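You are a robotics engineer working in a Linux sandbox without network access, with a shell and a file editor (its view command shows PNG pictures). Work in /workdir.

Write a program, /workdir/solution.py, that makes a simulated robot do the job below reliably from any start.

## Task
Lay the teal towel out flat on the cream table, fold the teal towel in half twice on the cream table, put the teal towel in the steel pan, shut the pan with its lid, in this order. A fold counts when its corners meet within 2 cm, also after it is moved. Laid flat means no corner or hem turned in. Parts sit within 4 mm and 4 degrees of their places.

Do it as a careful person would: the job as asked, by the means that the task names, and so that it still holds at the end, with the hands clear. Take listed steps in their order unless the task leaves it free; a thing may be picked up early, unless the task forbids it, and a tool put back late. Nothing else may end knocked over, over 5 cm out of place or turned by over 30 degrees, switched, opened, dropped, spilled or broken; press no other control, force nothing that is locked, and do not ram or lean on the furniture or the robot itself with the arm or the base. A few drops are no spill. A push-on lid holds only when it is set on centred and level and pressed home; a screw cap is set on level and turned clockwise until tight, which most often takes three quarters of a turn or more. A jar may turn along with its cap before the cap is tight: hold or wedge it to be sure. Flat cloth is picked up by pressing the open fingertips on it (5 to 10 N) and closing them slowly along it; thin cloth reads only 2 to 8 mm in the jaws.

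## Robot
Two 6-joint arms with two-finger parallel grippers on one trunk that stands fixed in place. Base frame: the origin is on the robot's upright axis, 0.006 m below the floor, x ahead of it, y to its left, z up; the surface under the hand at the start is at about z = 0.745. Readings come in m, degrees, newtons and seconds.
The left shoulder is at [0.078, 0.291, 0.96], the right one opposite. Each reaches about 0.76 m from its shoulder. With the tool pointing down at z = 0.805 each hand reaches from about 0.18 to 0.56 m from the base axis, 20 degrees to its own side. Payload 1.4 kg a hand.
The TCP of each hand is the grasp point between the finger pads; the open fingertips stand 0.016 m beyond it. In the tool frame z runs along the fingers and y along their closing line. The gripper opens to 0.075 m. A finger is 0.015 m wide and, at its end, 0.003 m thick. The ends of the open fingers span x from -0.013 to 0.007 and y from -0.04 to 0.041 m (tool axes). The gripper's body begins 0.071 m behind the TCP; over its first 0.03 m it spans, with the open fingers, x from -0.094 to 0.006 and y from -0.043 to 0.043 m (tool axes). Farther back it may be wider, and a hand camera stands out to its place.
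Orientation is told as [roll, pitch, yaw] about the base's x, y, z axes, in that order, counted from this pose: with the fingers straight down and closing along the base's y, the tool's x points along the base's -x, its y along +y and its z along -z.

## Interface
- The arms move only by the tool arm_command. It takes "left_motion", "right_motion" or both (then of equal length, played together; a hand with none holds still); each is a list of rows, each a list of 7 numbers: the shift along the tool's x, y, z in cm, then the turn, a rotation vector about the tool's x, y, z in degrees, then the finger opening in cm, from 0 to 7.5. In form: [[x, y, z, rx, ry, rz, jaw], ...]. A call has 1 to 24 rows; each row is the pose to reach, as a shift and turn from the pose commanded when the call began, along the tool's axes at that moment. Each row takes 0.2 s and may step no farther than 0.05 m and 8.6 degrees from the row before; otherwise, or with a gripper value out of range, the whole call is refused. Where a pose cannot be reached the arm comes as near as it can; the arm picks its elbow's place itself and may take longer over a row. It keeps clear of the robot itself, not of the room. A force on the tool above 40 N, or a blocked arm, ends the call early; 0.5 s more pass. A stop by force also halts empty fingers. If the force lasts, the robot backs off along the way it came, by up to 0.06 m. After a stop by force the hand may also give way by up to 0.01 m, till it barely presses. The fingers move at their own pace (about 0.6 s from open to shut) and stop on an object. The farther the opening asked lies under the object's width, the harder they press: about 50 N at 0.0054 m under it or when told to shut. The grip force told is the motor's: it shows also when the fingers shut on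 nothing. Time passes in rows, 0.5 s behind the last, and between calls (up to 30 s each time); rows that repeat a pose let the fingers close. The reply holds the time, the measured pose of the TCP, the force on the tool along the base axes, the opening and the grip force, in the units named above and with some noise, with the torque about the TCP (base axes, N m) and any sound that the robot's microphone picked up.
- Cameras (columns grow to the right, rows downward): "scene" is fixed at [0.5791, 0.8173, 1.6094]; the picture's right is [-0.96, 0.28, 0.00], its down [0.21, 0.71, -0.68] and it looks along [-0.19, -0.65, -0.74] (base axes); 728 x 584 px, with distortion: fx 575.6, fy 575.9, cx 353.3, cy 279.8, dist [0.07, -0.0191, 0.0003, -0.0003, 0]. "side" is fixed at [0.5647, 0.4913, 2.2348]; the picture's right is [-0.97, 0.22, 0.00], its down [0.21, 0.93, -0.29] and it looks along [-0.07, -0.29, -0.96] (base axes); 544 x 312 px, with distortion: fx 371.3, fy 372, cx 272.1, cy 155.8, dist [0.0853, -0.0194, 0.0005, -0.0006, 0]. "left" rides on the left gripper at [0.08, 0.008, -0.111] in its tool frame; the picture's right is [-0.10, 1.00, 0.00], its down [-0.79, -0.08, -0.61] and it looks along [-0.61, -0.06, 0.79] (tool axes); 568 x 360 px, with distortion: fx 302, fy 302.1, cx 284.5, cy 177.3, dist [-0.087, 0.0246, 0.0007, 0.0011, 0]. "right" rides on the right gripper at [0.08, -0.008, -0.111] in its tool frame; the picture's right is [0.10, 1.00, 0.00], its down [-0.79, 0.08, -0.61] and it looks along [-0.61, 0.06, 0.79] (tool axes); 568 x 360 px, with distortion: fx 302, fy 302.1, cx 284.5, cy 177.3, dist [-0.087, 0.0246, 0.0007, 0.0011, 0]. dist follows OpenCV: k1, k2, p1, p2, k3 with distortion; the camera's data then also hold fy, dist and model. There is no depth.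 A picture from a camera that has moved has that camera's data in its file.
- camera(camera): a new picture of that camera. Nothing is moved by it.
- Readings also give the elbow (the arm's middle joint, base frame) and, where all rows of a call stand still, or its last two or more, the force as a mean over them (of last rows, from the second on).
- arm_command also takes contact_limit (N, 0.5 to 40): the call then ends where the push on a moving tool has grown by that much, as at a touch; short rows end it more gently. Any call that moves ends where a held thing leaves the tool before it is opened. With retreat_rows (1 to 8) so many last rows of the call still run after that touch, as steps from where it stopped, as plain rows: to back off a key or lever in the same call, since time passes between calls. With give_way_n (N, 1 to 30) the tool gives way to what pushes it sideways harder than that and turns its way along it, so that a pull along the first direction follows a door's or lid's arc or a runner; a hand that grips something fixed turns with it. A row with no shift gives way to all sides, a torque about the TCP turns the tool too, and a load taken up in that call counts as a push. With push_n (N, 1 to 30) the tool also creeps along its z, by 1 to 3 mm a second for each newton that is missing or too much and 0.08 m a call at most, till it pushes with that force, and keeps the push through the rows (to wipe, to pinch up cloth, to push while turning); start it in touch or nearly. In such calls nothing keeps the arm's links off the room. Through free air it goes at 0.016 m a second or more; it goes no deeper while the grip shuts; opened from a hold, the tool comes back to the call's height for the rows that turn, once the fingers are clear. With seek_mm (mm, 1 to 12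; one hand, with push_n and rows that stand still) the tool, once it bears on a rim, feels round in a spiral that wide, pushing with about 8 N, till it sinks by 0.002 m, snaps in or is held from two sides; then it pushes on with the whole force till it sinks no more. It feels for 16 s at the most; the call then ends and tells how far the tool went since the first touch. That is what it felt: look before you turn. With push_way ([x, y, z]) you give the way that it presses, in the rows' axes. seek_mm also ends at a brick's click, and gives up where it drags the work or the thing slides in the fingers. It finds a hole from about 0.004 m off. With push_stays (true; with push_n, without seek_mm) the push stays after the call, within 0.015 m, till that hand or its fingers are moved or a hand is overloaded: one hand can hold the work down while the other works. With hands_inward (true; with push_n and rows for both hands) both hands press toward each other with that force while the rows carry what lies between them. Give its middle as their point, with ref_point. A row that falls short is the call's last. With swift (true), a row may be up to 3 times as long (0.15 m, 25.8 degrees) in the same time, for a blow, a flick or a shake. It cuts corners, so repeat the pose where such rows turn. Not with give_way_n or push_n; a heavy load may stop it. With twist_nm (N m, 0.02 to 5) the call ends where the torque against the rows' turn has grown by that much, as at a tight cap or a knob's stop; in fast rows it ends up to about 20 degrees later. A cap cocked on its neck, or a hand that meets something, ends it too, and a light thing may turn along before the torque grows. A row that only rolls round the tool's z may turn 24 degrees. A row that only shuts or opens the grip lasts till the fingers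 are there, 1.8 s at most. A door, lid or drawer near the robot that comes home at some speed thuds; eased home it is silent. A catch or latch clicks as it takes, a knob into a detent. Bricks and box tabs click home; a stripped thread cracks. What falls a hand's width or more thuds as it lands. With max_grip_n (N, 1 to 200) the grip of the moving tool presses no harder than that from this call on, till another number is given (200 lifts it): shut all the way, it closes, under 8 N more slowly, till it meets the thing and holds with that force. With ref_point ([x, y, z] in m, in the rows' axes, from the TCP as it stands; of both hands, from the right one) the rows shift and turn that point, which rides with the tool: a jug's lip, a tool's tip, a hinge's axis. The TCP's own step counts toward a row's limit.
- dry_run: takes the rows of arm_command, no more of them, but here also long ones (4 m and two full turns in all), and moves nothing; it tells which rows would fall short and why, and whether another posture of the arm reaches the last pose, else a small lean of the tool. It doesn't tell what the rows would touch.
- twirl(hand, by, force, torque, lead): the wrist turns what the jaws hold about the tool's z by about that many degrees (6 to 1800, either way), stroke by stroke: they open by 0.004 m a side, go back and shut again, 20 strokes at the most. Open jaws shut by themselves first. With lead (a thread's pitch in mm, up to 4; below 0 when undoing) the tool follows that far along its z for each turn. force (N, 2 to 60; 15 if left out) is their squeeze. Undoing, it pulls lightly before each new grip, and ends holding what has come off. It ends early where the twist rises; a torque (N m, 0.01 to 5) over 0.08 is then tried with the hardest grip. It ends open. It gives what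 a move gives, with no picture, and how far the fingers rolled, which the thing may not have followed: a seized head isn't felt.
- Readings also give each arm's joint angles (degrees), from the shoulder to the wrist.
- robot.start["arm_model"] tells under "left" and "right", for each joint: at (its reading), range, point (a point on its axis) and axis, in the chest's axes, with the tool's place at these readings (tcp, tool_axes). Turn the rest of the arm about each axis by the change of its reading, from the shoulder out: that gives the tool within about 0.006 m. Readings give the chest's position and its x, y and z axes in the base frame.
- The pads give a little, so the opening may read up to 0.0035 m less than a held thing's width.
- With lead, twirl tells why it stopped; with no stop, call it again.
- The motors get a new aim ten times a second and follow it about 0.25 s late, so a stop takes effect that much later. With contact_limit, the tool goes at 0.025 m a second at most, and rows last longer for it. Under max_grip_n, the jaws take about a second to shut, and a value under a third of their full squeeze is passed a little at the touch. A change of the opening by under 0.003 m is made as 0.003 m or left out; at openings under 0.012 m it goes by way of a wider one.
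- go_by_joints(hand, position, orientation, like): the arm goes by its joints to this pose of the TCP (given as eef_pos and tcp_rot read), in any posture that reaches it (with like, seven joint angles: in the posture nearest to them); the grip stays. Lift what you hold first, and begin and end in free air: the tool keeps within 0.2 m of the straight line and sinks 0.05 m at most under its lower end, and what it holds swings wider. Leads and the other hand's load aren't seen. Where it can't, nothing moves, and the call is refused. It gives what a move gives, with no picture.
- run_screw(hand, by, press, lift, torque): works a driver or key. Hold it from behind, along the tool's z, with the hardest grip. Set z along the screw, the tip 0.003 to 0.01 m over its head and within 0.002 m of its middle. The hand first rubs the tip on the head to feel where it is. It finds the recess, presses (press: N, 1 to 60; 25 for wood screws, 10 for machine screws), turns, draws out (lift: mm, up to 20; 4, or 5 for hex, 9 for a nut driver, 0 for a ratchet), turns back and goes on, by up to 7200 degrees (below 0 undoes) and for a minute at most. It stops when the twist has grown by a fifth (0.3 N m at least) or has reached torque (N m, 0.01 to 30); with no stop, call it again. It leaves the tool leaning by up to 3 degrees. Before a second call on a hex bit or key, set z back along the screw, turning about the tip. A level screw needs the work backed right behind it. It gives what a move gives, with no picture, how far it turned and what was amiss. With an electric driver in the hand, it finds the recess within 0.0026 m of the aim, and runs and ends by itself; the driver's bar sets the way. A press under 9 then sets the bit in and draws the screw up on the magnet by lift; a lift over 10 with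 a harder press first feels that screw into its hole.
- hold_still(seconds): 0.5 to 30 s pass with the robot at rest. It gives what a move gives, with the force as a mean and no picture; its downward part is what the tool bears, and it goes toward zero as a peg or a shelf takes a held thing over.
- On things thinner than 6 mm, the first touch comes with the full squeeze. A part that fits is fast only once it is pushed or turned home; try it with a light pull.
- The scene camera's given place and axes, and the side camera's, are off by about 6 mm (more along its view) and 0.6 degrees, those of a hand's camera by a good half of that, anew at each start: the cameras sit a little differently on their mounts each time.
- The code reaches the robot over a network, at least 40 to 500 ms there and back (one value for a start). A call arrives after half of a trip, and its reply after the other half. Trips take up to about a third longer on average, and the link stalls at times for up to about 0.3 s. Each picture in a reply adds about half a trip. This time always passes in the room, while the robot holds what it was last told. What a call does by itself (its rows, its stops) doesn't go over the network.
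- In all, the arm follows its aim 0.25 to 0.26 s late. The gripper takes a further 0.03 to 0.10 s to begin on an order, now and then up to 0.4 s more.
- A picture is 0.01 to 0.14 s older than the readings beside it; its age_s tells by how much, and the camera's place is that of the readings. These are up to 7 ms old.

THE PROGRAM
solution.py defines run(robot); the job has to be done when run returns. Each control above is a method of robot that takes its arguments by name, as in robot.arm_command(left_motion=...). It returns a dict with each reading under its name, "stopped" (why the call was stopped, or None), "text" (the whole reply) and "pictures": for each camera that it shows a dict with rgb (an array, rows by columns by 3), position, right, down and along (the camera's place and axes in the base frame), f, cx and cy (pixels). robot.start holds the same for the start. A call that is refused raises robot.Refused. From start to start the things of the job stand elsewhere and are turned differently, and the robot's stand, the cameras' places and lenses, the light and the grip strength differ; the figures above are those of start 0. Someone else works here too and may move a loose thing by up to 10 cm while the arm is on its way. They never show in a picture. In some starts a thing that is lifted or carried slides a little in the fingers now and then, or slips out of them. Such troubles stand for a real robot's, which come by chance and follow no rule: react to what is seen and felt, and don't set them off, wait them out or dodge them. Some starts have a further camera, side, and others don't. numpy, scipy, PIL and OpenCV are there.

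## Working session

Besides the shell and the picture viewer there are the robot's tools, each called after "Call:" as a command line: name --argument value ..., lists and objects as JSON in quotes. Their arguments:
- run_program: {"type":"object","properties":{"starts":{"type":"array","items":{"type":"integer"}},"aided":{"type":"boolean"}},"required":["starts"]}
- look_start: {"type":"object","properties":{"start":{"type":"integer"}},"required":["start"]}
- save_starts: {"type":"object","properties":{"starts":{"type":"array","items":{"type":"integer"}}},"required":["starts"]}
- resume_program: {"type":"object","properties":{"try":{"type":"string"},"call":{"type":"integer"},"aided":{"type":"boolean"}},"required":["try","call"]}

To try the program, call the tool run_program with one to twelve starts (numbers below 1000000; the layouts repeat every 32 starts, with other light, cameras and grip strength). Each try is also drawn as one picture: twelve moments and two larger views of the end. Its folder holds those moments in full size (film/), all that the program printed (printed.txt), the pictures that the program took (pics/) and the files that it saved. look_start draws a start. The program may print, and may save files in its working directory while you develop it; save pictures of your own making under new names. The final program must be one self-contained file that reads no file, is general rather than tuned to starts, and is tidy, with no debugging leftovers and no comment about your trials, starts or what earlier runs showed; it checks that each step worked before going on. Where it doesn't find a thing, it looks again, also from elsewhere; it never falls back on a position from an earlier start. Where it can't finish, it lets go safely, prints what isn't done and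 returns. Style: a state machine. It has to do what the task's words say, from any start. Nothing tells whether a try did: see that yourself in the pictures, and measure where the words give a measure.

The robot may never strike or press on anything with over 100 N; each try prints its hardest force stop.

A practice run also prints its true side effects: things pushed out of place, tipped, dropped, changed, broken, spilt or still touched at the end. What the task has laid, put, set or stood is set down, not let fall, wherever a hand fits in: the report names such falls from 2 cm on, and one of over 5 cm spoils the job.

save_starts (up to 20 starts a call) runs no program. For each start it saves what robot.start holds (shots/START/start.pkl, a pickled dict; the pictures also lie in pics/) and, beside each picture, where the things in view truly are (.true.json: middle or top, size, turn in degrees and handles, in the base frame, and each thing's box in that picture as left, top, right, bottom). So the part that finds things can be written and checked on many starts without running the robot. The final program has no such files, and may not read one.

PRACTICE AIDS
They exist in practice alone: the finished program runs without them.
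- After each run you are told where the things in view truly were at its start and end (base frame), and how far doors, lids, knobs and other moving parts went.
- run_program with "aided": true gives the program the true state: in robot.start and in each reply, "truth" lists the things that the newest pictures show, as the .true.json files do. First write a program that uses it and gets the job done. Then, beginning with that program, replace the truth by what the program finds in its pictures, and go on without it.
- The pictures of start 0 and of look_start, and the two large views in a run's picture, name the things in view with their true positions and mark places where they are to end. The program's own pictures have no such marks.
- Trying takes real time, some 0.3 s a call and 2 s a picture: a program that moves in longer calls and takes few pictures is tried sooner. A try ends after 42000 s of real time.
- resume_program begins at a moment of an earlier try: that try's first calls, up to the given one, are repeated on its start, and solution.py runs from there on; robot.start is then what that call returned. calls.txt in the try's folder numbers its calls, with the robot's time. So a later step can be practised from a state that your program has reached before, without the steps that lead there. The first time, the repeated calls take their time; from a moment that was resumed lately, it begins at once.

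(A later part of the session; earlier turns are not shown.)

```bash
                miss = length(outline.corner(out - along, near) - tip) - length(outline.corner(out + along, far) - tip) - lead
                dbg("miss", hand, miss, tip - spot)
                if abs(miss) < allowed:
                    return
                shift -= 0.7 * miss
                self.put_back([hand])
        raise StepFailed("the middle of a hem wasn't caught")

    def take_end(self, grip, corner, out, layers):
        """Close the fingers across an end near its open corner, one under all layers and one on top."""
        inward = SIDE[grip.hand] * leftward(out)
        spot = corner + inward * grip.FROM_CORNER
        upright = tip_pose(at_height(spot, self.scene.table_z), grip.axes(bearing(out), 0))
        outline = self.hover(grip.hand, upright, layers * CLOTH)
        corner = outline.corner(out - inward, corner)
        edge = outline.edge(out, corner + inward * grip.FROM_CORNER)
        start, end = grip.closing(edge, out, self.scene.table_z)
        self.body.travel({grip.hand: posture_for(grip.hand, start.shifted(UP * 0.05))}, JAW_OPEN)
        if not self.press(grip.hand, start, JAW_OPEN, end.p - start.p, 6):
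            raise StepFailed("the fingers didn't get hold of the towel's end")
        return corner, edge
E
cat > src/75_lid.py <<'E'


# ---------------------------------------------------------------- handling the lid

@dataclass
class LidMove:
    """One hand takes the lid by its knob with this grip and sets it down at the goal."""
    cost: float
    hand: str
    grip: Pose
    goal: Pose


class Lid:
    """Moving the lid about the table and onto the pan."""

    KNOB_HEIGHT, LIP_HEIGHT, LIFT = 0.032, 0.005, 0.018
    KNOB_WIDTHS = (0.014, 0.036)

    def __init__(self, body, scene, hands):
        self.body, self.scene, self.hands = body, scene, hands

    def knob_pose(self, place, yaw, lean):
        return Pose(place.p + UP * self.KNOB_HEIGHT, tool_axes(place.yaw + yaw * DEG, lean * DEG))

    def grips(self, place):
        """How awkward each grip (hand, yaw on the lid, lean; in degrees) is that can be made at a place."""
        found = {}
        for hand, yaw, lean in itertools.product(HANDS, range(0, 360, 15), range(0, 49, 8)):
            pose = self.knob_pose(place, yaw, lean)
            postures = [posture_for(hand, pose.shifted(UP * rise)) for rise in (-0.01, 0.04)]
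            if (all(posture_is_free(hand, posture, 5 * DEG) for posture in postures)
                    and self.scene.gap_to_things(pose, JAW_OPEN, ["pan"]) > 0.008):
                found[hand, yaw, lean] = lean * DEG + 0.5 * abs(postures[0][4]) + 0.1 * abs(postures[0][5])
        return found

    def plan(self, place, goal, here, there):
        """The easiest move between two places with these grips; a half turn of the lid makes no difference."""
        moves = [(cost + there[hand, (yaw + flip) % 360, lean] + 0.1 * abs(wrap(goal.yaw + flip * DEG - place.yaw)),
                  hand, yaw, lean, flip)
                 for (hand, yaw, lean), cost in here.items() for flip in (0, 180) if (hand, (yaw + flip) % 360, lean) in there]
        if not moves:
            return None
        cost, hand, yaw, lean, flip = min(moves)
        return LidMove(cost, hand, self.knob_pose(place, yaw, lean), level_pose(goal.p, goal.p[2], goal.yaw + flip * DEG))

    def plan_parking(self, site, towel):
        """A move that takes the lid away from the site; None if it is as well placed as it can be."""
        scene, lid = self.scene, self.scene.places["lid"]
        centres = plan_grid(SHOULDER["left"], 0, 0.62, 0.02).reshape(-1, 2)
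        centres = centres[(length(centres - SHOULDER["left"][:2]) < 0.6) & (outside(scene.table, TABLE_HALF, centres) < -0.1)]
        heap = cv2.minAreaRect((1000 * towel.cells).astype(np.float32))
        options = []
        for twist in np.arange(-90, 90, 15) * DEG:
            rim = centres[:, None] + border((0, 0), lid.yaw + twist, OUTER_HALF)
            free = ((outside(level_pose(np.array(heap[0]) / 1000, 0, heap[2] * DEG), np.array(heap[1]) / 2000, rim).min(axis=1) > 0.01)
                    & (outside(scene.places["pan"], OUTER_HALF, rim).min(axis=1) > 0.05))
            overhang = np.maximum(outside(scene.table, TABLE_HALF, rim).max(axis=1) + 0.015, 0)
            worth = (np.minimum(outside(site, TOWEL_HALF, rim).min(axis=1), 0.16) - 1.5 * overhang - 0.02 * abs(twist)
                     - 0.05 * length(centres - lid.p[:2]) - 0.3 * np.maximum(length(centres - SHOULDER["left"][:2]) - 0.45, 0))
            options += [(value, *centre, twist) for value, centre in zip(worth[free], centres[free])]
        as_it_is = outside(site, TOWEL_HALF, border(lid.p, lid.yaw, OUTER_HALF)).min()
        here = self.grips(lid)
        for value, x, y, twist in sorted(options, reverse=True)[:120:4]:
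            if value < as_it_is + 0.03:
                break
            goal = level_pose((x, y), scene.table_z, lid.yaw + twist)
            move = self.plan(lid, goal, here, self.grips(goal))
            if move:
                return move
        return None

    def seat(self):
        """Where the lid is when it shuts the pan."""
        return self.scene.places["pan"].shifted(UP * (FRAMES["pan"].height - self.LIP_HEIGHT))

    def plan_to_pan(self):
        lid = self.scene.places["lid"]
        return self.plan(lid, self.seat(), self.grips(lid), self.grips(self.seat()))

    def plan_relay(self):
        """A move to between the hands, which leaves the lid turned as the next move wants it."""
        scene, lid, seat = self.scene, self.scene.places["lid"], self.seat()
        centres = plan_grid((0.45, 0.05), 0, 0.3, 0.01).reshape(-1, 2)
        here, on_pan = self.grips(lid), self.grips(seat)
        options = []
        for yaw in seat.yaw + np.arange(0, 180, 15) * DEG:
            rim = centres[:, None] + border((0, 0), yaw, OUTER_HALF)
            free = centres[(outside(seat, OUTER_HALF, centres) > 0.21) & (centres[:, 0] > 0.36)
                           & (outside(scene.table, TABLE_HALF, rim).max(axis=1) < 0)]
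            goal = level_pose(free[length(free - [0.3, -0.02]).argmin()], scene.table_z, yaw)
            there = self.grips(goal)
            first, second = self.plan(lid, goal, here, there), self.plan(goal, seat, there, on_pan)
            if first:
                options.append((first.cost + 3 * (second.cost if second else 10), first))
        if not options:
            raise StepFailed("the lid is out of reach")
        return min(options, key=lambda option: option[0])[1]

    def take(self, move):
        """Grip the knob and lift the lid a little; gives the lid's pose in the hand."""
        body, hand, lid = self.body, move.hand, self.scene.places["lid"]
        above = reaching_pose(hand, move.grip.to_base(TIP) + UP * 0.1, move.grip.axes)
        body.travel({hand: posture_for(hand, above), OTHER[hand]: rest_posture(OTHER[hand], 40 * DEG)}, JAW_OPEN)
        if not self.scene.locate("lid", [body.look(hand)]) or length(self.scene.places["lid"].p - lid.p) > 0.02:
            raise StepFailed("the lid has been moved")
        grip = move.grip.shifted(self.scene.places["lid"].p - lid.p)
        lid = level_pose(self.scene.places["lid"].p, lid.p[2], lid.yaw + wrap(self.scene.places["lid"].yaw - lid.yaw, np.pi))
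        body.sink(hand, grip, 0.06, (0.045, 0.025, 0.01, 0.0))
        body.look(hand)
        body.play({hand: [(None, 0.035), (None, 0.0), (None, 0.0)]}, max_grip_n=50)
        if not self.KNOB_WIDTHS[0] < body.opening(hand) < self.KNOB_WIDTHS[1]:
            raise StepFailed("the fingers missed the lid's knob")
        held = body.pose(hand).inverse() @ lid
        body.look(hand)
        self.hands.guide({hand: [body.aimed_pose(hand).shifted(UP * (self.LIFT + 0.005))]}, 0.3)
        return self.in_hand(hand, held)

    def in_hand(self, hand, held):
        """The lid's pose in the hand, as the hand's camera sees it now."""
        picture, pose = self.body.look(hand), self.body.pose(hand)
        place, share = refine_place([picture], "lid", pose @ held, (14, 8, 4, 3), free=True)
        dbg_lid("in_hand", place, share, pose @ held)
        return pose.inverse() @ place if share > self.scene.LIKELY else held

    def swing(self, hand, held, goal, heights):
        """Carry the lid level to over the goal, at these heights over the table on the way."""
        body = self.body
        start = body.aimed_pose(hand) @ held
        ends = [posture_for(hand, place @ held.inverse()) for place in (start, goal)]
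        rough = (ends[1][0] - ends[1][5]) - (ends[0][0] - ends[0][5])
        twist = rough + wrap(goal.yaw - start.yaw - rough)
        poses = []
        for share, height in zip(np.linspace(0, 1, len(heights)), heights):
            pose = level_pose(start.p + share * (goal.p - start.p), self.scene.table_z + height, start.yaw + share * twist) @ held.inverse()
            outward = unit(at_height(pose.p - SHOULDER[hand], 0))
            detours = (pose.shifted(outward * way) for way in sorted(np.arange(-0.1, 0.2, 0.01), key=abs))
            poses.append(next((p for p in detours if posture_is_free(hand, posture_for(hand, p))), pose))
        self.hands.guide({hand: poses}, 0.5)

    def release(self, hand):
        body = self.body
        body.play({hand: [(None, body.opening(hand) + 0.006), (None, 0.06), (None, 0.06)]})
        for rise in (0.05, 0.06):
            pose = body.aimed_pose(hand)
            body.move({hand: [(reaching_pose(hand, pose.to_base(TIP) + UP * rise, pose.axes), None)]}, 0.4)

    def shift(self, move):
        """Move the lid to another place on the table."""
        held = self.take(move)
        self.swing(move.hand, held, move.goal, [self.LIFT + 0.005] * 12)
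        self.scene.places["lid"] = move.goal
        held = self.in_hand(move.hand, held)
        self.body.play({move.hand: [(move.goal.shifted(-0.003 * UP) @ held.inverse(), None)]}, 0.15)
        self.release(move.hand)
E
cat > src/80_job.py <<'E'


# ---------------------------------------------------------------- the job

class State(Enum):
    CALIBRATE = auto()
    CLEAR_SITE = auto()
    INSPECT = auto()
    GRAB = auto()
    TAKE_TAIL = auto()
    HAND_OVER = auto()
    STRETCH = auto()
    TAKE_FLAP = auto()
    TAKE_HEM = auto()
    LAY_OUT = auto()
    FOLD_ONCE = auto()
    FOLD_AGAIN = auto()
    STOW = auto()
    CHECK_PAN = auto()
    FETCH_LID = auto()
    SHUT_PAN = auto()
    CHECK_LID = auto()
    RECOVER = auto()
    DONE = auto()


class Job:
    """The state machine. Each state is the method of its name, which gives the next state."""

    MOST_VISITS = 30

    def __init__(self, robot):
        self.body = Body(robot)
        self.scene = Scene(self.body)
        self.hands = Hands(self.body, self.scene)
        self.lid = Lid(self.body, self.scene, self.hands)
        self.state = State.CALIBRATE
        self.visits = Counter()
        self.site = None          # where the towel is worked on
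        self.shape = None         # the towel as it was last inspected
        self.folds = 0            # how many folds it should have
        self.holder = None        # the hand that has held it longer
        self.hang = 0.0           # how far it hung from that hand
        self.hem = 1              # which of its long sides is held: 1 the far one, -1 the near one
        self.stowed = False

    def run(self):
        while self.state is not State.DONE and self.visits[self.state] < self.MOST_VISITS:
            self.visits[self.state] += 1
            try:
                self.state = getattr(self, self.state.name.lower())()
            except StepFailed as failure:
                print(f"{self.state.name}: {failure}")
                self.state = State.RECOVER

    # ---- helpers

    def both(self, *steps):
        """Ways for both hands from steps of (x on the site, height, span between the hands)."""
        return {hand: self.site.to_base([[x, SIDE[hand] * span / 2, height] for x, height, span in steps]) for hand in HANDS}

    def inward(self, angle):
        """Yaws that turn both hands towards each other."""
        return {hand: self.site.yaw - SIDE[hand] * angle for hand in HANDS}

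    def outline(self, pictures, height, whole=False):
        return Outline(pictures, self.scene.table_z + height, self.site.p, 0.65, whole)

    def hanging_length(self, hand):
        """How far the towel hangs down from a hand."""
        tip, lows = self.body.tip(hand), []
        for picture in (self.body.look("scene"), self.body.look(OTHER[hand])):
            pixels = np.argwhere(picture.towel)[:, ::-1]
            if len(pixels):
                rays, eye = picture.rays(pixels), picture.camera.p
                points = eye + rays * (rays[:, :2] @ (tip - eye)[:2] / np.sum(rays[:, :2] ** 2, axis=1))[:, None]
                heights = points[(length((points - tip)[:, :2]) < 0.1) & (points[:, 2] > self.scene.table_z - 0.03), 2]
                if len(heights) > 200:
                    lows.append(np.sort(heights)[10])
        dbg("hang", tip[2] - np.array(lows), tip[2] - true_corners()[:, 2].min())
        if not lows:
            raise StepFailed("the towel doesn't hang from the hand")
        return float(np.clip(tip[2] - np.mean(lows), 0.2, 0.53))

    # ---- states: getting ready

    def calibrate(self):
        self.scene.calibrate()
        return State.CLEAR_SITE

    def clear_site(self):
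        """Choose where to work, and move the lid aside if it is in the way."""
        scene = self.scene
        picture = scene.overview((scene.places["lid"].p + scene.places["pan"].p) / 2)
        self.site = choose_site(scene.table, scene.places["pan"])
        move = self.lid.plan_parking(self.site, self.outline([picture], 0.025, whole=True))
        if move is None:
            return State.INSPECT
        self.lid.shift(move)
        return State.CLEAR_SITE

    def inspect(self):
        """See how the towel lies, and decide from that what comes next."""
        scene, site = self.scene, self.site
        pictures = [scene.overview(site.p)]
        rough = Shape(self.outline(pictures, CLOTH, whole=True), site.yaw)
        for hand in HANDS:
            pictures.append(scene.view(hand, rough.centre + SIDE[hand] * 0.35 * rough.size[1] * rough.along, 0.38))
        self.shape = shape = Shape(self.outline(pictures, CLOTH / 2 * 2 ** self.folds, whole=True), site.yaw)
        dbg_shape(shape)
        self.folds = next((folds for folds in range(self.folds, 0, -1) if shape.is_neat(folds)), 0)
        if self.folds:
            return State.FOLD_AGAIN if self.folds == 1 else State.STOW
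        if length(choose_site(scene.table, scene.places["pan"]).p - site.p) > 0.025:
            return State.CLEAR_SITE
        if abs(shape.yaw - site.yaw) < 20 * DEG and shape.is_neat(0):
            return State.FOLD_ONCE
        return State.TAKE_HEM if abs(shape.yaw - site.yaw) < 45 * DEG and shape.open_hem() else State.GRAB

    # ---- states: spreading the towel

    def grab(self):
        """Pinch the heap where it sticks out and a hand gets at it easily."""
        outline = self.shape.outline
        tips = [outline.tip(heading(angle)) for angle in np.arange(0, 360, 30) * DEG]

        def cost(option):
            hand, (tip, _) = option
            crowding = max(0.0, 0.06 - abs(outside(self.scene.places["pan"], OUTER_HALF, tip)))
            overhang = max(0.0, outside(self.scene.table, TABLE_HALF, tip) + 0.02)
            return (0.1 * outline.angle_at(tip) + abs(length(tip - SHOULDER[hand][:2]) - 0.36)
                    + 5 * (crowding + overhang + max(0.0, 0.26 - tip[0])))

        self.holder, (tip, out) = min(itertools.product(HANDS, tips), key=cost)
        self.body.travel({OTHER[self.holder]: rest_posture(OTHER[self.holder], 10 * DEG)})
        self.hands.pinch_tip(self.holder, tip, out)
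        return State.TAKE_TAIL

    def take_tail(self):
        """Let the towel hang, trail its lowest corner out on the table, and pinch that with the other hand."""
        body, site, hand, other = self.body, self.site, self.holder, OTHER[self.holder]
        side = SIDE[hand]

        def on_line(y, height, reach):
            point = site.to_base([-0.04, side * y, height]) - SHOULDER[hand]
            return SHOULDER[hand] + at_height(point[:2] * min(1.0, reach / length(point[:2])), point[2])

        top = on_line(-0.05, 0.57, 0.5)
        self.hands.carry({hand: [body.tip(hand) + UP * 0.08, top]}, yaws=self.inward(0.8))
        body.travel({other: rest_posture(other, SIDE[other] * bearing(top - SHOULDER[other]) + 20 * DEG)}, JAW_OPEN)
        self.hang = hang = self.hanging_length(hand)
        body.travel({other: rest_posture(other, 15 * DEG)})
        way = [on_line(-0.17, hang + 0.03, 0.6), on_line(-0.04, hang - 0.05, 0.54), on_line(0.10, hang - 0.14, 0.48),
               on_line(0.20, max(hang - 0.2, 0.08), 0.46)]
        self.hands.carry({hand: way})
        pictures = [body.look("scene"), self.scene.view(other, (way[0] + way[1]) / 2, 0.33)]
        self.hands.pinch_tip(other, *self.outline(pictures, CLOTH, whole=True).tip(unit((way[0] - way[-1])[:2])))
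        return State.STRETCH if hang > 0.45 else State.HAND_OVER

    def hand_over(self):
        """Go on with the corner just taken, and give up the older grip."""
        old, new = self.holder, OTHER[self.holder]
        side = SIDE[old]
        self.hands.carry({new: self.site.to_base([[-0.04, -side * 0.05, 0.36]]),
                          old: self.site.to_base([[-0.04, side * 0.15, 0.36 - 0.4 * self.hang]])}, yaws=self.inward(0.8))
        self.hands.let_go({old: self.site.axes @ [0, side * 0.09, 0.03]})
        self.body.travel({old: rest_posture(old, 10 * DEG)}, JAW_OPEN)
        self.holder = new
        return State.TAKE_TAIL

    def stretch(self):
        """Pull the towel taut between the hands: the span tells whether they hold opposite corners."""
        self.hands.carry(self.both((-0.06, 0.33, 0.38), (-0.12, 0.3, 0.42)), yaws=self.inward(1.2))
        span = self.hands.tighten(0.54)
        dbg("span", span)
        return State.TAKE_FLAP if span > 0.465 else State.HAND_OVER

    def take_flap(self):
        """Lay the towel down along its diagonal, and move one hand to the free corner on its side."""
        body, site, hand = self.body, self.site, self.holder
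        side, span = SIDE[hand], length(body.tip("left") - body.tip("right"))
        self.hands.carry(self.both((-0.13, 0.25, span), (-0.03, 0.18, span), (0.15, 0.05, span)))
        self.hands.let_go({hand: site.axes @ [0, side * 0.03, 0.1]})
        near = site.to_base([-0.1, side * 0.11, 0])
        pictures = [self.scene.view(hand, near, 0.33), body.look("scene")]
        self.hands.pinch_tip(hand, *self.outline(pictures, CLOTH).tip(heading(site.yaw + np.pi - side * 0.3), near, 0.12))
        self.holder, self.hem = OTHER[hand], 1
        return State.LAY_OUT

    def take_hem(self):
        """Pinch both corners of a long side that lies open."""
        self.hem = self.shape.open_hem()
        for hand in HANDS:
            out = unit(self.hem * self.shape.across + SIDE[hand] * self.shape.along)
            self.hands.pinch_tip(hand, self.shape.corners[self.hem, SIDE[hand]], out)
        return State.LAY_OUT

    def lay_out(self):
        """Let the towel hang from a long side, and draw it out over the table."""
        hands, way = self.hands, self.hem
        hands.carry(self.both((0, 0.2, 0.33), (-0.15 * way + 0.03, 0.34, 0.35)), yaws=self.inward(1.2))
        span = hands.tighten(0.47) - 0.008
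        dbg("span", span)
        self.body.look("scene")
        steps = ((-0.18, 0.295), (-0.08, 0.215), (0.04, 0.1), (0.14, 0.02))
        hands.carry(self.both(*[(x * way + 0.02, height, span) for x, height in steps]), 0.5, self.inward(np.pi / 2 + 0.4 * way))
        hands.put_back(HANDS)
        hands.let_go({hand: UP * 0.07 for hand in HANDS})
        return State.INSPECT

    # ---- states: folding

    def fold_once(self):
        """Lift the towel by the middles of its short sides, so that it hangs doubled, and draw it down on the table."""
        body, hands, corners = self.body, self.hands, self.shape.corners
        for hand in HANDS:
            hands.pinch_middle(hand, corners[-1, SIDE[hand]], corners[1, SIDE[hand]], 0.004)
        span = length(body.tip("left") - body.tip("right"))
        hands.carry(self.both((0.02, 0.12, span), (0.07, 0.2, span)), 0.5, self.inward(np.pi / 2))
        span = hands.tighten(0.46) - 0.008
        steps = ((0.11, 0.14), (0.04, 0.115), (-0.03, 0.08), (-0.1, 0.04), (-0.15, 0.012))
        hands.carry(self.both(*[(x, height, span) for x, height in steps]), 0.4)
        hands.let_go({hand: self.site.axes @ [0, SIDE[hand] * 0.01, 0.1] for hand in HANDS})
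        self.folds = 1
        return State.INSPECT

    def plan_second_fold(self, out):
        """The left hand's grip, and how far it has to drag the towel for both hands to work at its right end."""
        z, inward = self.scene.table_z, leftward(out)
        left_end, right_end = (self.shape.corners[1, j] + inward * EndGrip.FROM_CORNER for j in (1, -1))
        for lean in np.array([0, 5, -5, 10, 15, 20, 25, 30]) * DEG:
            grip, next_grip = EndGrip("left", lean), EndGrip("right", lean)
            drags = [drag for drag in np.arange(0, 0.36, 0.01)
                     if self.hands.fits("left", tip_pose(at_height(right_end + out * drag, z + 0.02), grip.axes(bearing(out), -20)), 0.045)
                     and all(self.hands.fits("right", pose, JAW_OPEN) for pose in next_grip.closing(right_end + out * drag, -out, z))]
            if len(drags) > 2 and all(self.hands.fits("left", pose, JAW_OPEN) for pose in grip.closing(left_end, out, z)):
                return grip, np.mean(drags)
        raise StepFailed("the towel lies out of reach for the second fold")

    def fold_again(self):
        """Lay the left end of the doubled towel on its right end."""
        body, hands, corners = self.body, self.hands, self.shape.corners
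        out = unit(corners[1, 1] - corners[1, -1])
        inward, angle = leftward(out), bearing(out)
        grip, drag = self.plan_second_fold(out)

        def right_corner(near):
            return self.outline([body.look("scene")], 1.5 * CLOTH).corner(-out - inward, near, 0.1)

        body.travel({"right": rest_posture("right", 10 * DEG)})
        corner, edge = hands.take_end(grip, corners[1, 1], out, 2)
        before = right_corner(corners[1, -1])
        start = body.tip("left")[:2]
        taut = (start + out * 0.04, 0.02, angle, grip.TILT)
        hands.carry_end(grip, [(start, 0.025, angle, grip.TILT), taut], 0.5)
        depth = (edge + right_corner(before) - before - body.tip("left")[:2]) @ out
        top = (corners[1, -1] + inward * grip.FROM_CORNER + out * (drag + 0.3), 0.21, angle, 0)
        hands.carry_end(grip, [taut, (0.7 * taut[0] + 0.3 * top[0], 0.11, angle, 15), top], 0.5)
        target = corners[1, -1] + out * drag
        target = self.outline([self.scene.view("right", target, 0.3)], 1.5 * CLOTH).corner(-out - inward, target, 0.12)
        dbg("fold2", grip, drag, "depth", depth, "aside", (start - corner) @ inward, "target", target, target - corners[1, -1] - out * drag, true_corners())
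        body.travel({"right": rest_posture("right", 10 * DEG)})
        goal = target + inward * ((start - corner) @ inward) + out * np.clip(depth, 0.015, 0.05)
        hands.carry_end(grip, [top] + [(goal + out * way, height, angle, tilt) for way, height, tilt in
                                       ((0.12, 0.14, -8), (0.04, 0.07, -16), (0.005, 0.035, -20), (0, 0.02, -20))], 0.4)
        body.move({"left": [(body.aimed_pose("left").shifted(at_height(-0.02 * out, 0)), 0.045), (None, 0.045)]}, 0.25)
        hands.carry_end(grip, [(goal - out * way, height, angle, tilt) for way, height, tilt in
                               ((0.02, 0.02, -20), (0.05, 0.024, -8), (0.05, 0.11, 0))], 0.3)
        self.folds = 2
        return State.INSPECT

    def stow(self):
        return State.DONE

    # ---- states: when something went wrong

    def recover(self):
        """Put down what is held, and take the hands up."""
        body, hands = self.body, self.hands
        holding = [hand for hand in HANDS if hands.holds(hand)]
        if holding:
            hands.carry({hand: [at_height(body.tip(hand), self.scene.table_z + 0.025)] for hand in holding}, 0.5)
        for hand in HANDS:
            hands.let_go({hand: UP * max(0.02, self.scene.table_z + 0.14 - body.tip(hand)[2])})
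        if self.scene.table is None:
            return State.CALIBRATE
        return State.CLEAR_SITE if self.folds == 0 else State.INSPECT


def run(robot):
    Job(robot).run()
E
cat > dev/job.py <<'E'

# ======== job harness
import io as _io
JOB=None
def dbg(*a): print('    ',ROBOT.n,*[np.round(x,4).tolist() if isinstance(x,(np.ndarray,float)) else x for x in a])
def mm(v): return np.round(np.asarray(v,float)*1000).astype(int).tolist()
def true_corners(): return np.array(TRUTH['towel']['own_corners']) if 'towel' in TRUTH else np.zeros((4,3))
def truth_line():
    if 'towel' not in TRUTH: return ''
    c=true_corners()-UP*JOB.scene.table_z;d=length(c[:,None,:2]-c[None,:,:2])
    if d.max()<.08: k=np.argsort(c[:,2]);return f"GAP {d.max()*1000:.0f} {mm(c[k]-np.r_[c[:,:2].mean(0),0])} at {mm(c[:,:2].mean(0))}"
    if max(d[1,2],d[0,3])<.06: return f"gaps {mm((c[1]-c[2])*np.sign(c[1,2]-c[2,2]))} {mm((c[0]-c[3])*np.sign(c[0,2]-c[3,2]))} at {mm(c[[1,0]])}"
    return f"open {TRUTH['towel']['lies_open']} {mm(c)}"
def err(name,place):
    if name not in TRUTH: return f"{name} {mm(place.p)} {place.yaw/DEG:.1f}"
    T=TRUTH[name];c=np.array(T.get('centre') or T['top']);h={'lid':.02,'pan':.03,'table':0}[name]
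    return f"{name} err {mm(place.to_base([0,0,h])-c)} {wrap(place.yaw/DEG-T['yaw']-90*(name=='table'),180):.1f}"
def dbg_lid(tag,place,share,guess): dbg(tag,err('lid',place),f"tilt {np.arccos(min(1,place.axes[2,2]))/DEG:.1f}/{TRUTH.get('lid',{}).get('tilt')} share {share:.2f} z {mm(place.p[2]-JOB.scene.table_z)} guess",err('lid',guess))
def dbg_shape(s): dbg('shape',mm(s.centre),f'yaw {s.yaw/DEG:.0f} area {s.outline.area:.3f}','size',mm(s.size),'w',mm(s.widths),'l',mm(s.lengths),'ang',[round(a/DEG) for a in s.angles.values()],'rag',mm(s.raggedness),'|',truth_line())
class _P(_pk.Pickler):
    def persistent_id(s,o):
        if o is ROBOT: return 'ROBOT'
        if isinstance(o,type) and globals().get(o.__name__) is o and o.__module__==Job.__module__: return o.__name__
class _U(_pk.Unpickler):
    def persistent_load(s,k): return globals()[k]
def snapshot(job):
    import zlib
    for p in job.body.lenses.values(): p.rgb=p.hidden=None
    f=_io.BytesIO();o=job.shape and job.shape.outline
    if o: keep=o.grid,o.mask;o.grid=o.mask=None
    _P(f).dump(job)
    if o: o.grid,o.mask=keep
    with open('snaps.pkl','ab') as g: _pk.dump((ROBOT.n,zlib.compress(f.getvalue())),g)
def _wrap(name):
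    fn=getattr(Job,name)
    def go(self):
        if name in globals().get('STOP_AT',()) or ROBOT.t>globals().get('MAX_T',1500): print(ROBOT.n,'stop at',name);snapshot(self);return State.DONE
        snapshot(self);print(ROBOT.n,f't{ROBOT.t:.0f}',name.upper(),[round(self.body.opening(h)*1000,1) for h in HANDS if self.body.jaw[h]<.002] or '')
        try: nxt=fn(self)
        except StepFailed as e:
            print('   FAILED at',ROBOT.n,' < '.join(f'{f.name}:{f.lineno}' for f in _tb.extract_tb(e.__traceback__)[:0:-1]));raise
        if name=='calibrate': dbg(*[err(n,p) for n,p in self.scene.places.items()],err('table',self.scene.table))
        if name=='clear_site': dbg('site',mm(self.site.p[:2]),round(self.site.yaw/DEG),'lid gap',mm(outside(self.site,TOWEL_HALF,border(self.scene.places['lid'].p,self.scene.places['lid'].yaw,OUTER_HALF)).min()))
        if name in('grab','take_tail','take_flap','take_hem') and 'towel' in TRUTH:
            ROBOT.camera(camera='scene');dbg('held',*[(h[0],int(length(true_corners()-self.body.tip(h)).argmin()),mm(length(true_corners()-self.body.tip(h)).min())) for h in HANDS if self.hands.holds(h)])
        return nxt
    setattr(Job,name,go)
_loc=Scene.locate
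def _locate(self,name,pictures):
    old=self.places[name];ok=_loc(self,name,pictures);share=refine_place(pictures,name,self.places[name],(2,))[1];moved=length(old.p-self.places[name].p)
    if not ok or share<.7 or moved>.008 or pictures[0].name!='scene': dbg('locate',pictures[0].name,ok,f'{share:.2f} moved',mm(moved),err(name,self.places[name]))
    return ok
Scene.locate=_locate
@logged
def run(robot):
    global JOB
    for s in State:
        if hasattr(Job,s.name.lower()): _wrap(s.name.lower())
    if 'SNAP' in globals():
        import zlib
        JOB=_U(_io.BytesIO(zlib.decompress(SNAP))).load();JOB.body.wait(.5)
        if 'tweak' in globals(): tweak(JOB)
    else: JOB=Job(robot)
    JOB.run()
E
cat > dev/snap.sh <<'E'
#!/bin/bash
# snap.sh RUN CALL : embed the job's state at that call
python3 - "$@" <<'P' > /workdir/dev/snap.py
import sys,pickle
f=open('/workdir/runs/%s/snaps.pkl'%sys.argv[1].replace('_','_start'),'rb');got=None
while True:
    try:n,b=pickle.load(f)
    except EOFError:break
    if n==int(sys.argv[2]):got=b
assert got
print('SNAP=',repr(got))
P
E
chmod +x dev/snap.sh; echo "MAX_T=700" > dev/var.py; dev/build.sh dev/var.py dev/job.py
cat > dev/t7.py <<'E'
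exec(open('/workdir/dev/t6.py').read().replace("__name__=='__main__'","0"))
ims=[]
class O: pass
for s in range(32):
    d,T=shot(s);z=T['table']['top'][2];sc=Scene(None);sc.table_z=z;sc.table=level_pose(T['table']['top'],z,(T['table']['yaw']+90)*DEG)
    sc.places={n:level_pose(T[n]['centre'],z,T[n]['yaw']*DEG) for n in('lid','pan')}
    t0=time.time();site=choose_site(sc.table,sc.places['pan']);t1=time.time();L=Lid(None,sc,None);o=O();o.cells=np.array(T['towel']['corners'])[:,:2]
    m=L.plan_parking(site,o);t2=time.time();im,P=canvas(T);cv2.polylines(im,[P(rectangle(site.p,site.yaw,TOWEL_HALF))],True,(0,90,0),2)
    if m: cv2.polylines(im,[P(rectangle(m.goal.p,m.goal.yaw,OUTER_HALF))],True,(255,0,255),2);sc.places['lid']=m.goal
    txt=[m and round(m.cost,1),'again' if L.plan_parking(site,o) else '']
    for k in range(3):
        m=L.plan_to_pan()
        if m: txt+=['pan',m.hand,round(m.cost,1),round(np.arccos(-m.grip.axes[2,2])/DEG)];break
        m=L.plan_relay();txt+=['relay',m.hand,round(m.cost,1)];sc.places['lid']=m.goal;cv2.polylines(im,[P(rectangle(m.goal.p,m.goal.yaw,OUTER_HALF))],True,(255,255,255),1)
    print(s,site.p[:2],round(site.yaw/DEG),*txt,f'{t1-t0:.1f} {t2-t1:.1f} {time.time()-t2:.1f}');ims.append((str(s),im))
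mont(ims,'/workdir/dev/t.png',7,270)
E
python3 dev/t7.py
```

```text
built
0 [0.42 0.17] 0 0.3  relay left 0.2 pan right 0.1 0 0.5 0.2 1.6
1 [0.42 0.16] 0 0.1  relay left 0.1 pan right 0.1 0 0.5 0.2 1.7
2 [0.42 0.16] 0 0.2  pan left 2.0 48 0.5 0.2 0.3
3 [0.42 0.16] 0 0.2  relay left 0.1 pan right 0.2 0 0.5 0.2 1.6
4 [0.42 0.16] 0 0.0  relay left 0.1 pan right 0.1 0 0.5 0.2 1.6
5 [0.42 0.05] 0 0.2  relay left 0.1 pan right 0.1 0 0.5 0.2 1.7
6 [0.42 0.14] 0 0.3  relay left 0.1 pan right 0.1 0 0.5 0.2 1.7
7 [0.42 0.02] 0 0.0  relay left 0.1 pan right 0.1 0 0.5 0.2 1.7
8 [0.42 0.15] 0 0.1  relay left 0.2 pan right 0.1 0 0.5 0.2 1.7
9 [ 0.42 -0.19] 0 None  relay left 1.5 pan right 0.2 0 0.5 0.1 1.5
10 [0.46 0.12] -5 1.5  relay left 0.4 pan right 0.1 0 0.5 0.1 1.6
11 [0.42 0.02] 0 0.1  relay left 0.1 pan right 0.1 0 0.5 0.2 1.6
12 [0.42 0.15] 0 0.2  relay left 0.2 pan right 0.1 0 0.5 0.2 1.7
13 [0.42 0.02] 0 0.3  relay left 0.1 pan right 0.1 0 0.5 0.2 1.8
14 [0.46 0.11] 0 0.4  relay left 0.1 pan right 1.5 40 0.6 0.2 1.5
15 [0.42 0.11] 0 0.2  relay left 0.2 pan right 0.1 0 0.5 0.2 1.7
16 [0.42 0.08] 0 0.0  relay left 0.1 pan right 0.1 0 0.5 0.2 1.8
17 [0.42 0.12] 0 0.3  relay left 0.1 pan right 0.1 0 0.5 0.2 1.7
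18 [0.43 0.02] 0 0.3  relay left 0.2 pan right 0.1 0 0.5 0.2 1.6
19 [0.46 0.12] -5 0.3  relay left 0.1 pan right 0.3 0 0.5 0.2 1.6
20 [0.42 0.2 ] 0 0.3  relay left 0.1 pan right 0.4 0 0.5 0.2 1.6
21 [0.46 0.08] 0 0.1  relay left 0.1 pan right 0.2 0 0.5 0.2 1.7
22 [0.42 0.11] 0 0.2  relay left 0.1 pan right 0.2 0 0.5 0.2 1.7
23 [0.42 0.02] 0 0.0  relay left 0.1 pan right 0.1 0 0.5 0.2 1.8
24 [0.42 0.02] 0 0.2  relay left 0.1 pan right 0.2 0 0.6 0.2 1.8
25 [0.47 0.04] 0 None  pan left 1.1 24 0.6 0.2 0.3
26 [0.42 0.02] 0 0.1  relay left 0.2 pan right 0.1 0 0.5 0.2 1.8
27 [0.47 0.07] -5 0.9  relay left 0.5 pan right 0.1 0 0.6 0.2 1.7
28 [0.42 0.02] 0 0.2  relay left 0.1 pan right 0.1 0 0.6 0.2 1.8
29 [0.45 0.18] 0 0.0  relay left 0.2 pan right 0.3 0 0.5 0.2 1.6
30 [0.42 0.04] 0 0.2  relay left 0.2 pan right 0.1 0 0.6 0.2 1.7
31 [0.42 0.09] 0 0.2  relay left 0.1 pan right 0.1 0 0.5 0.2 1.8
```

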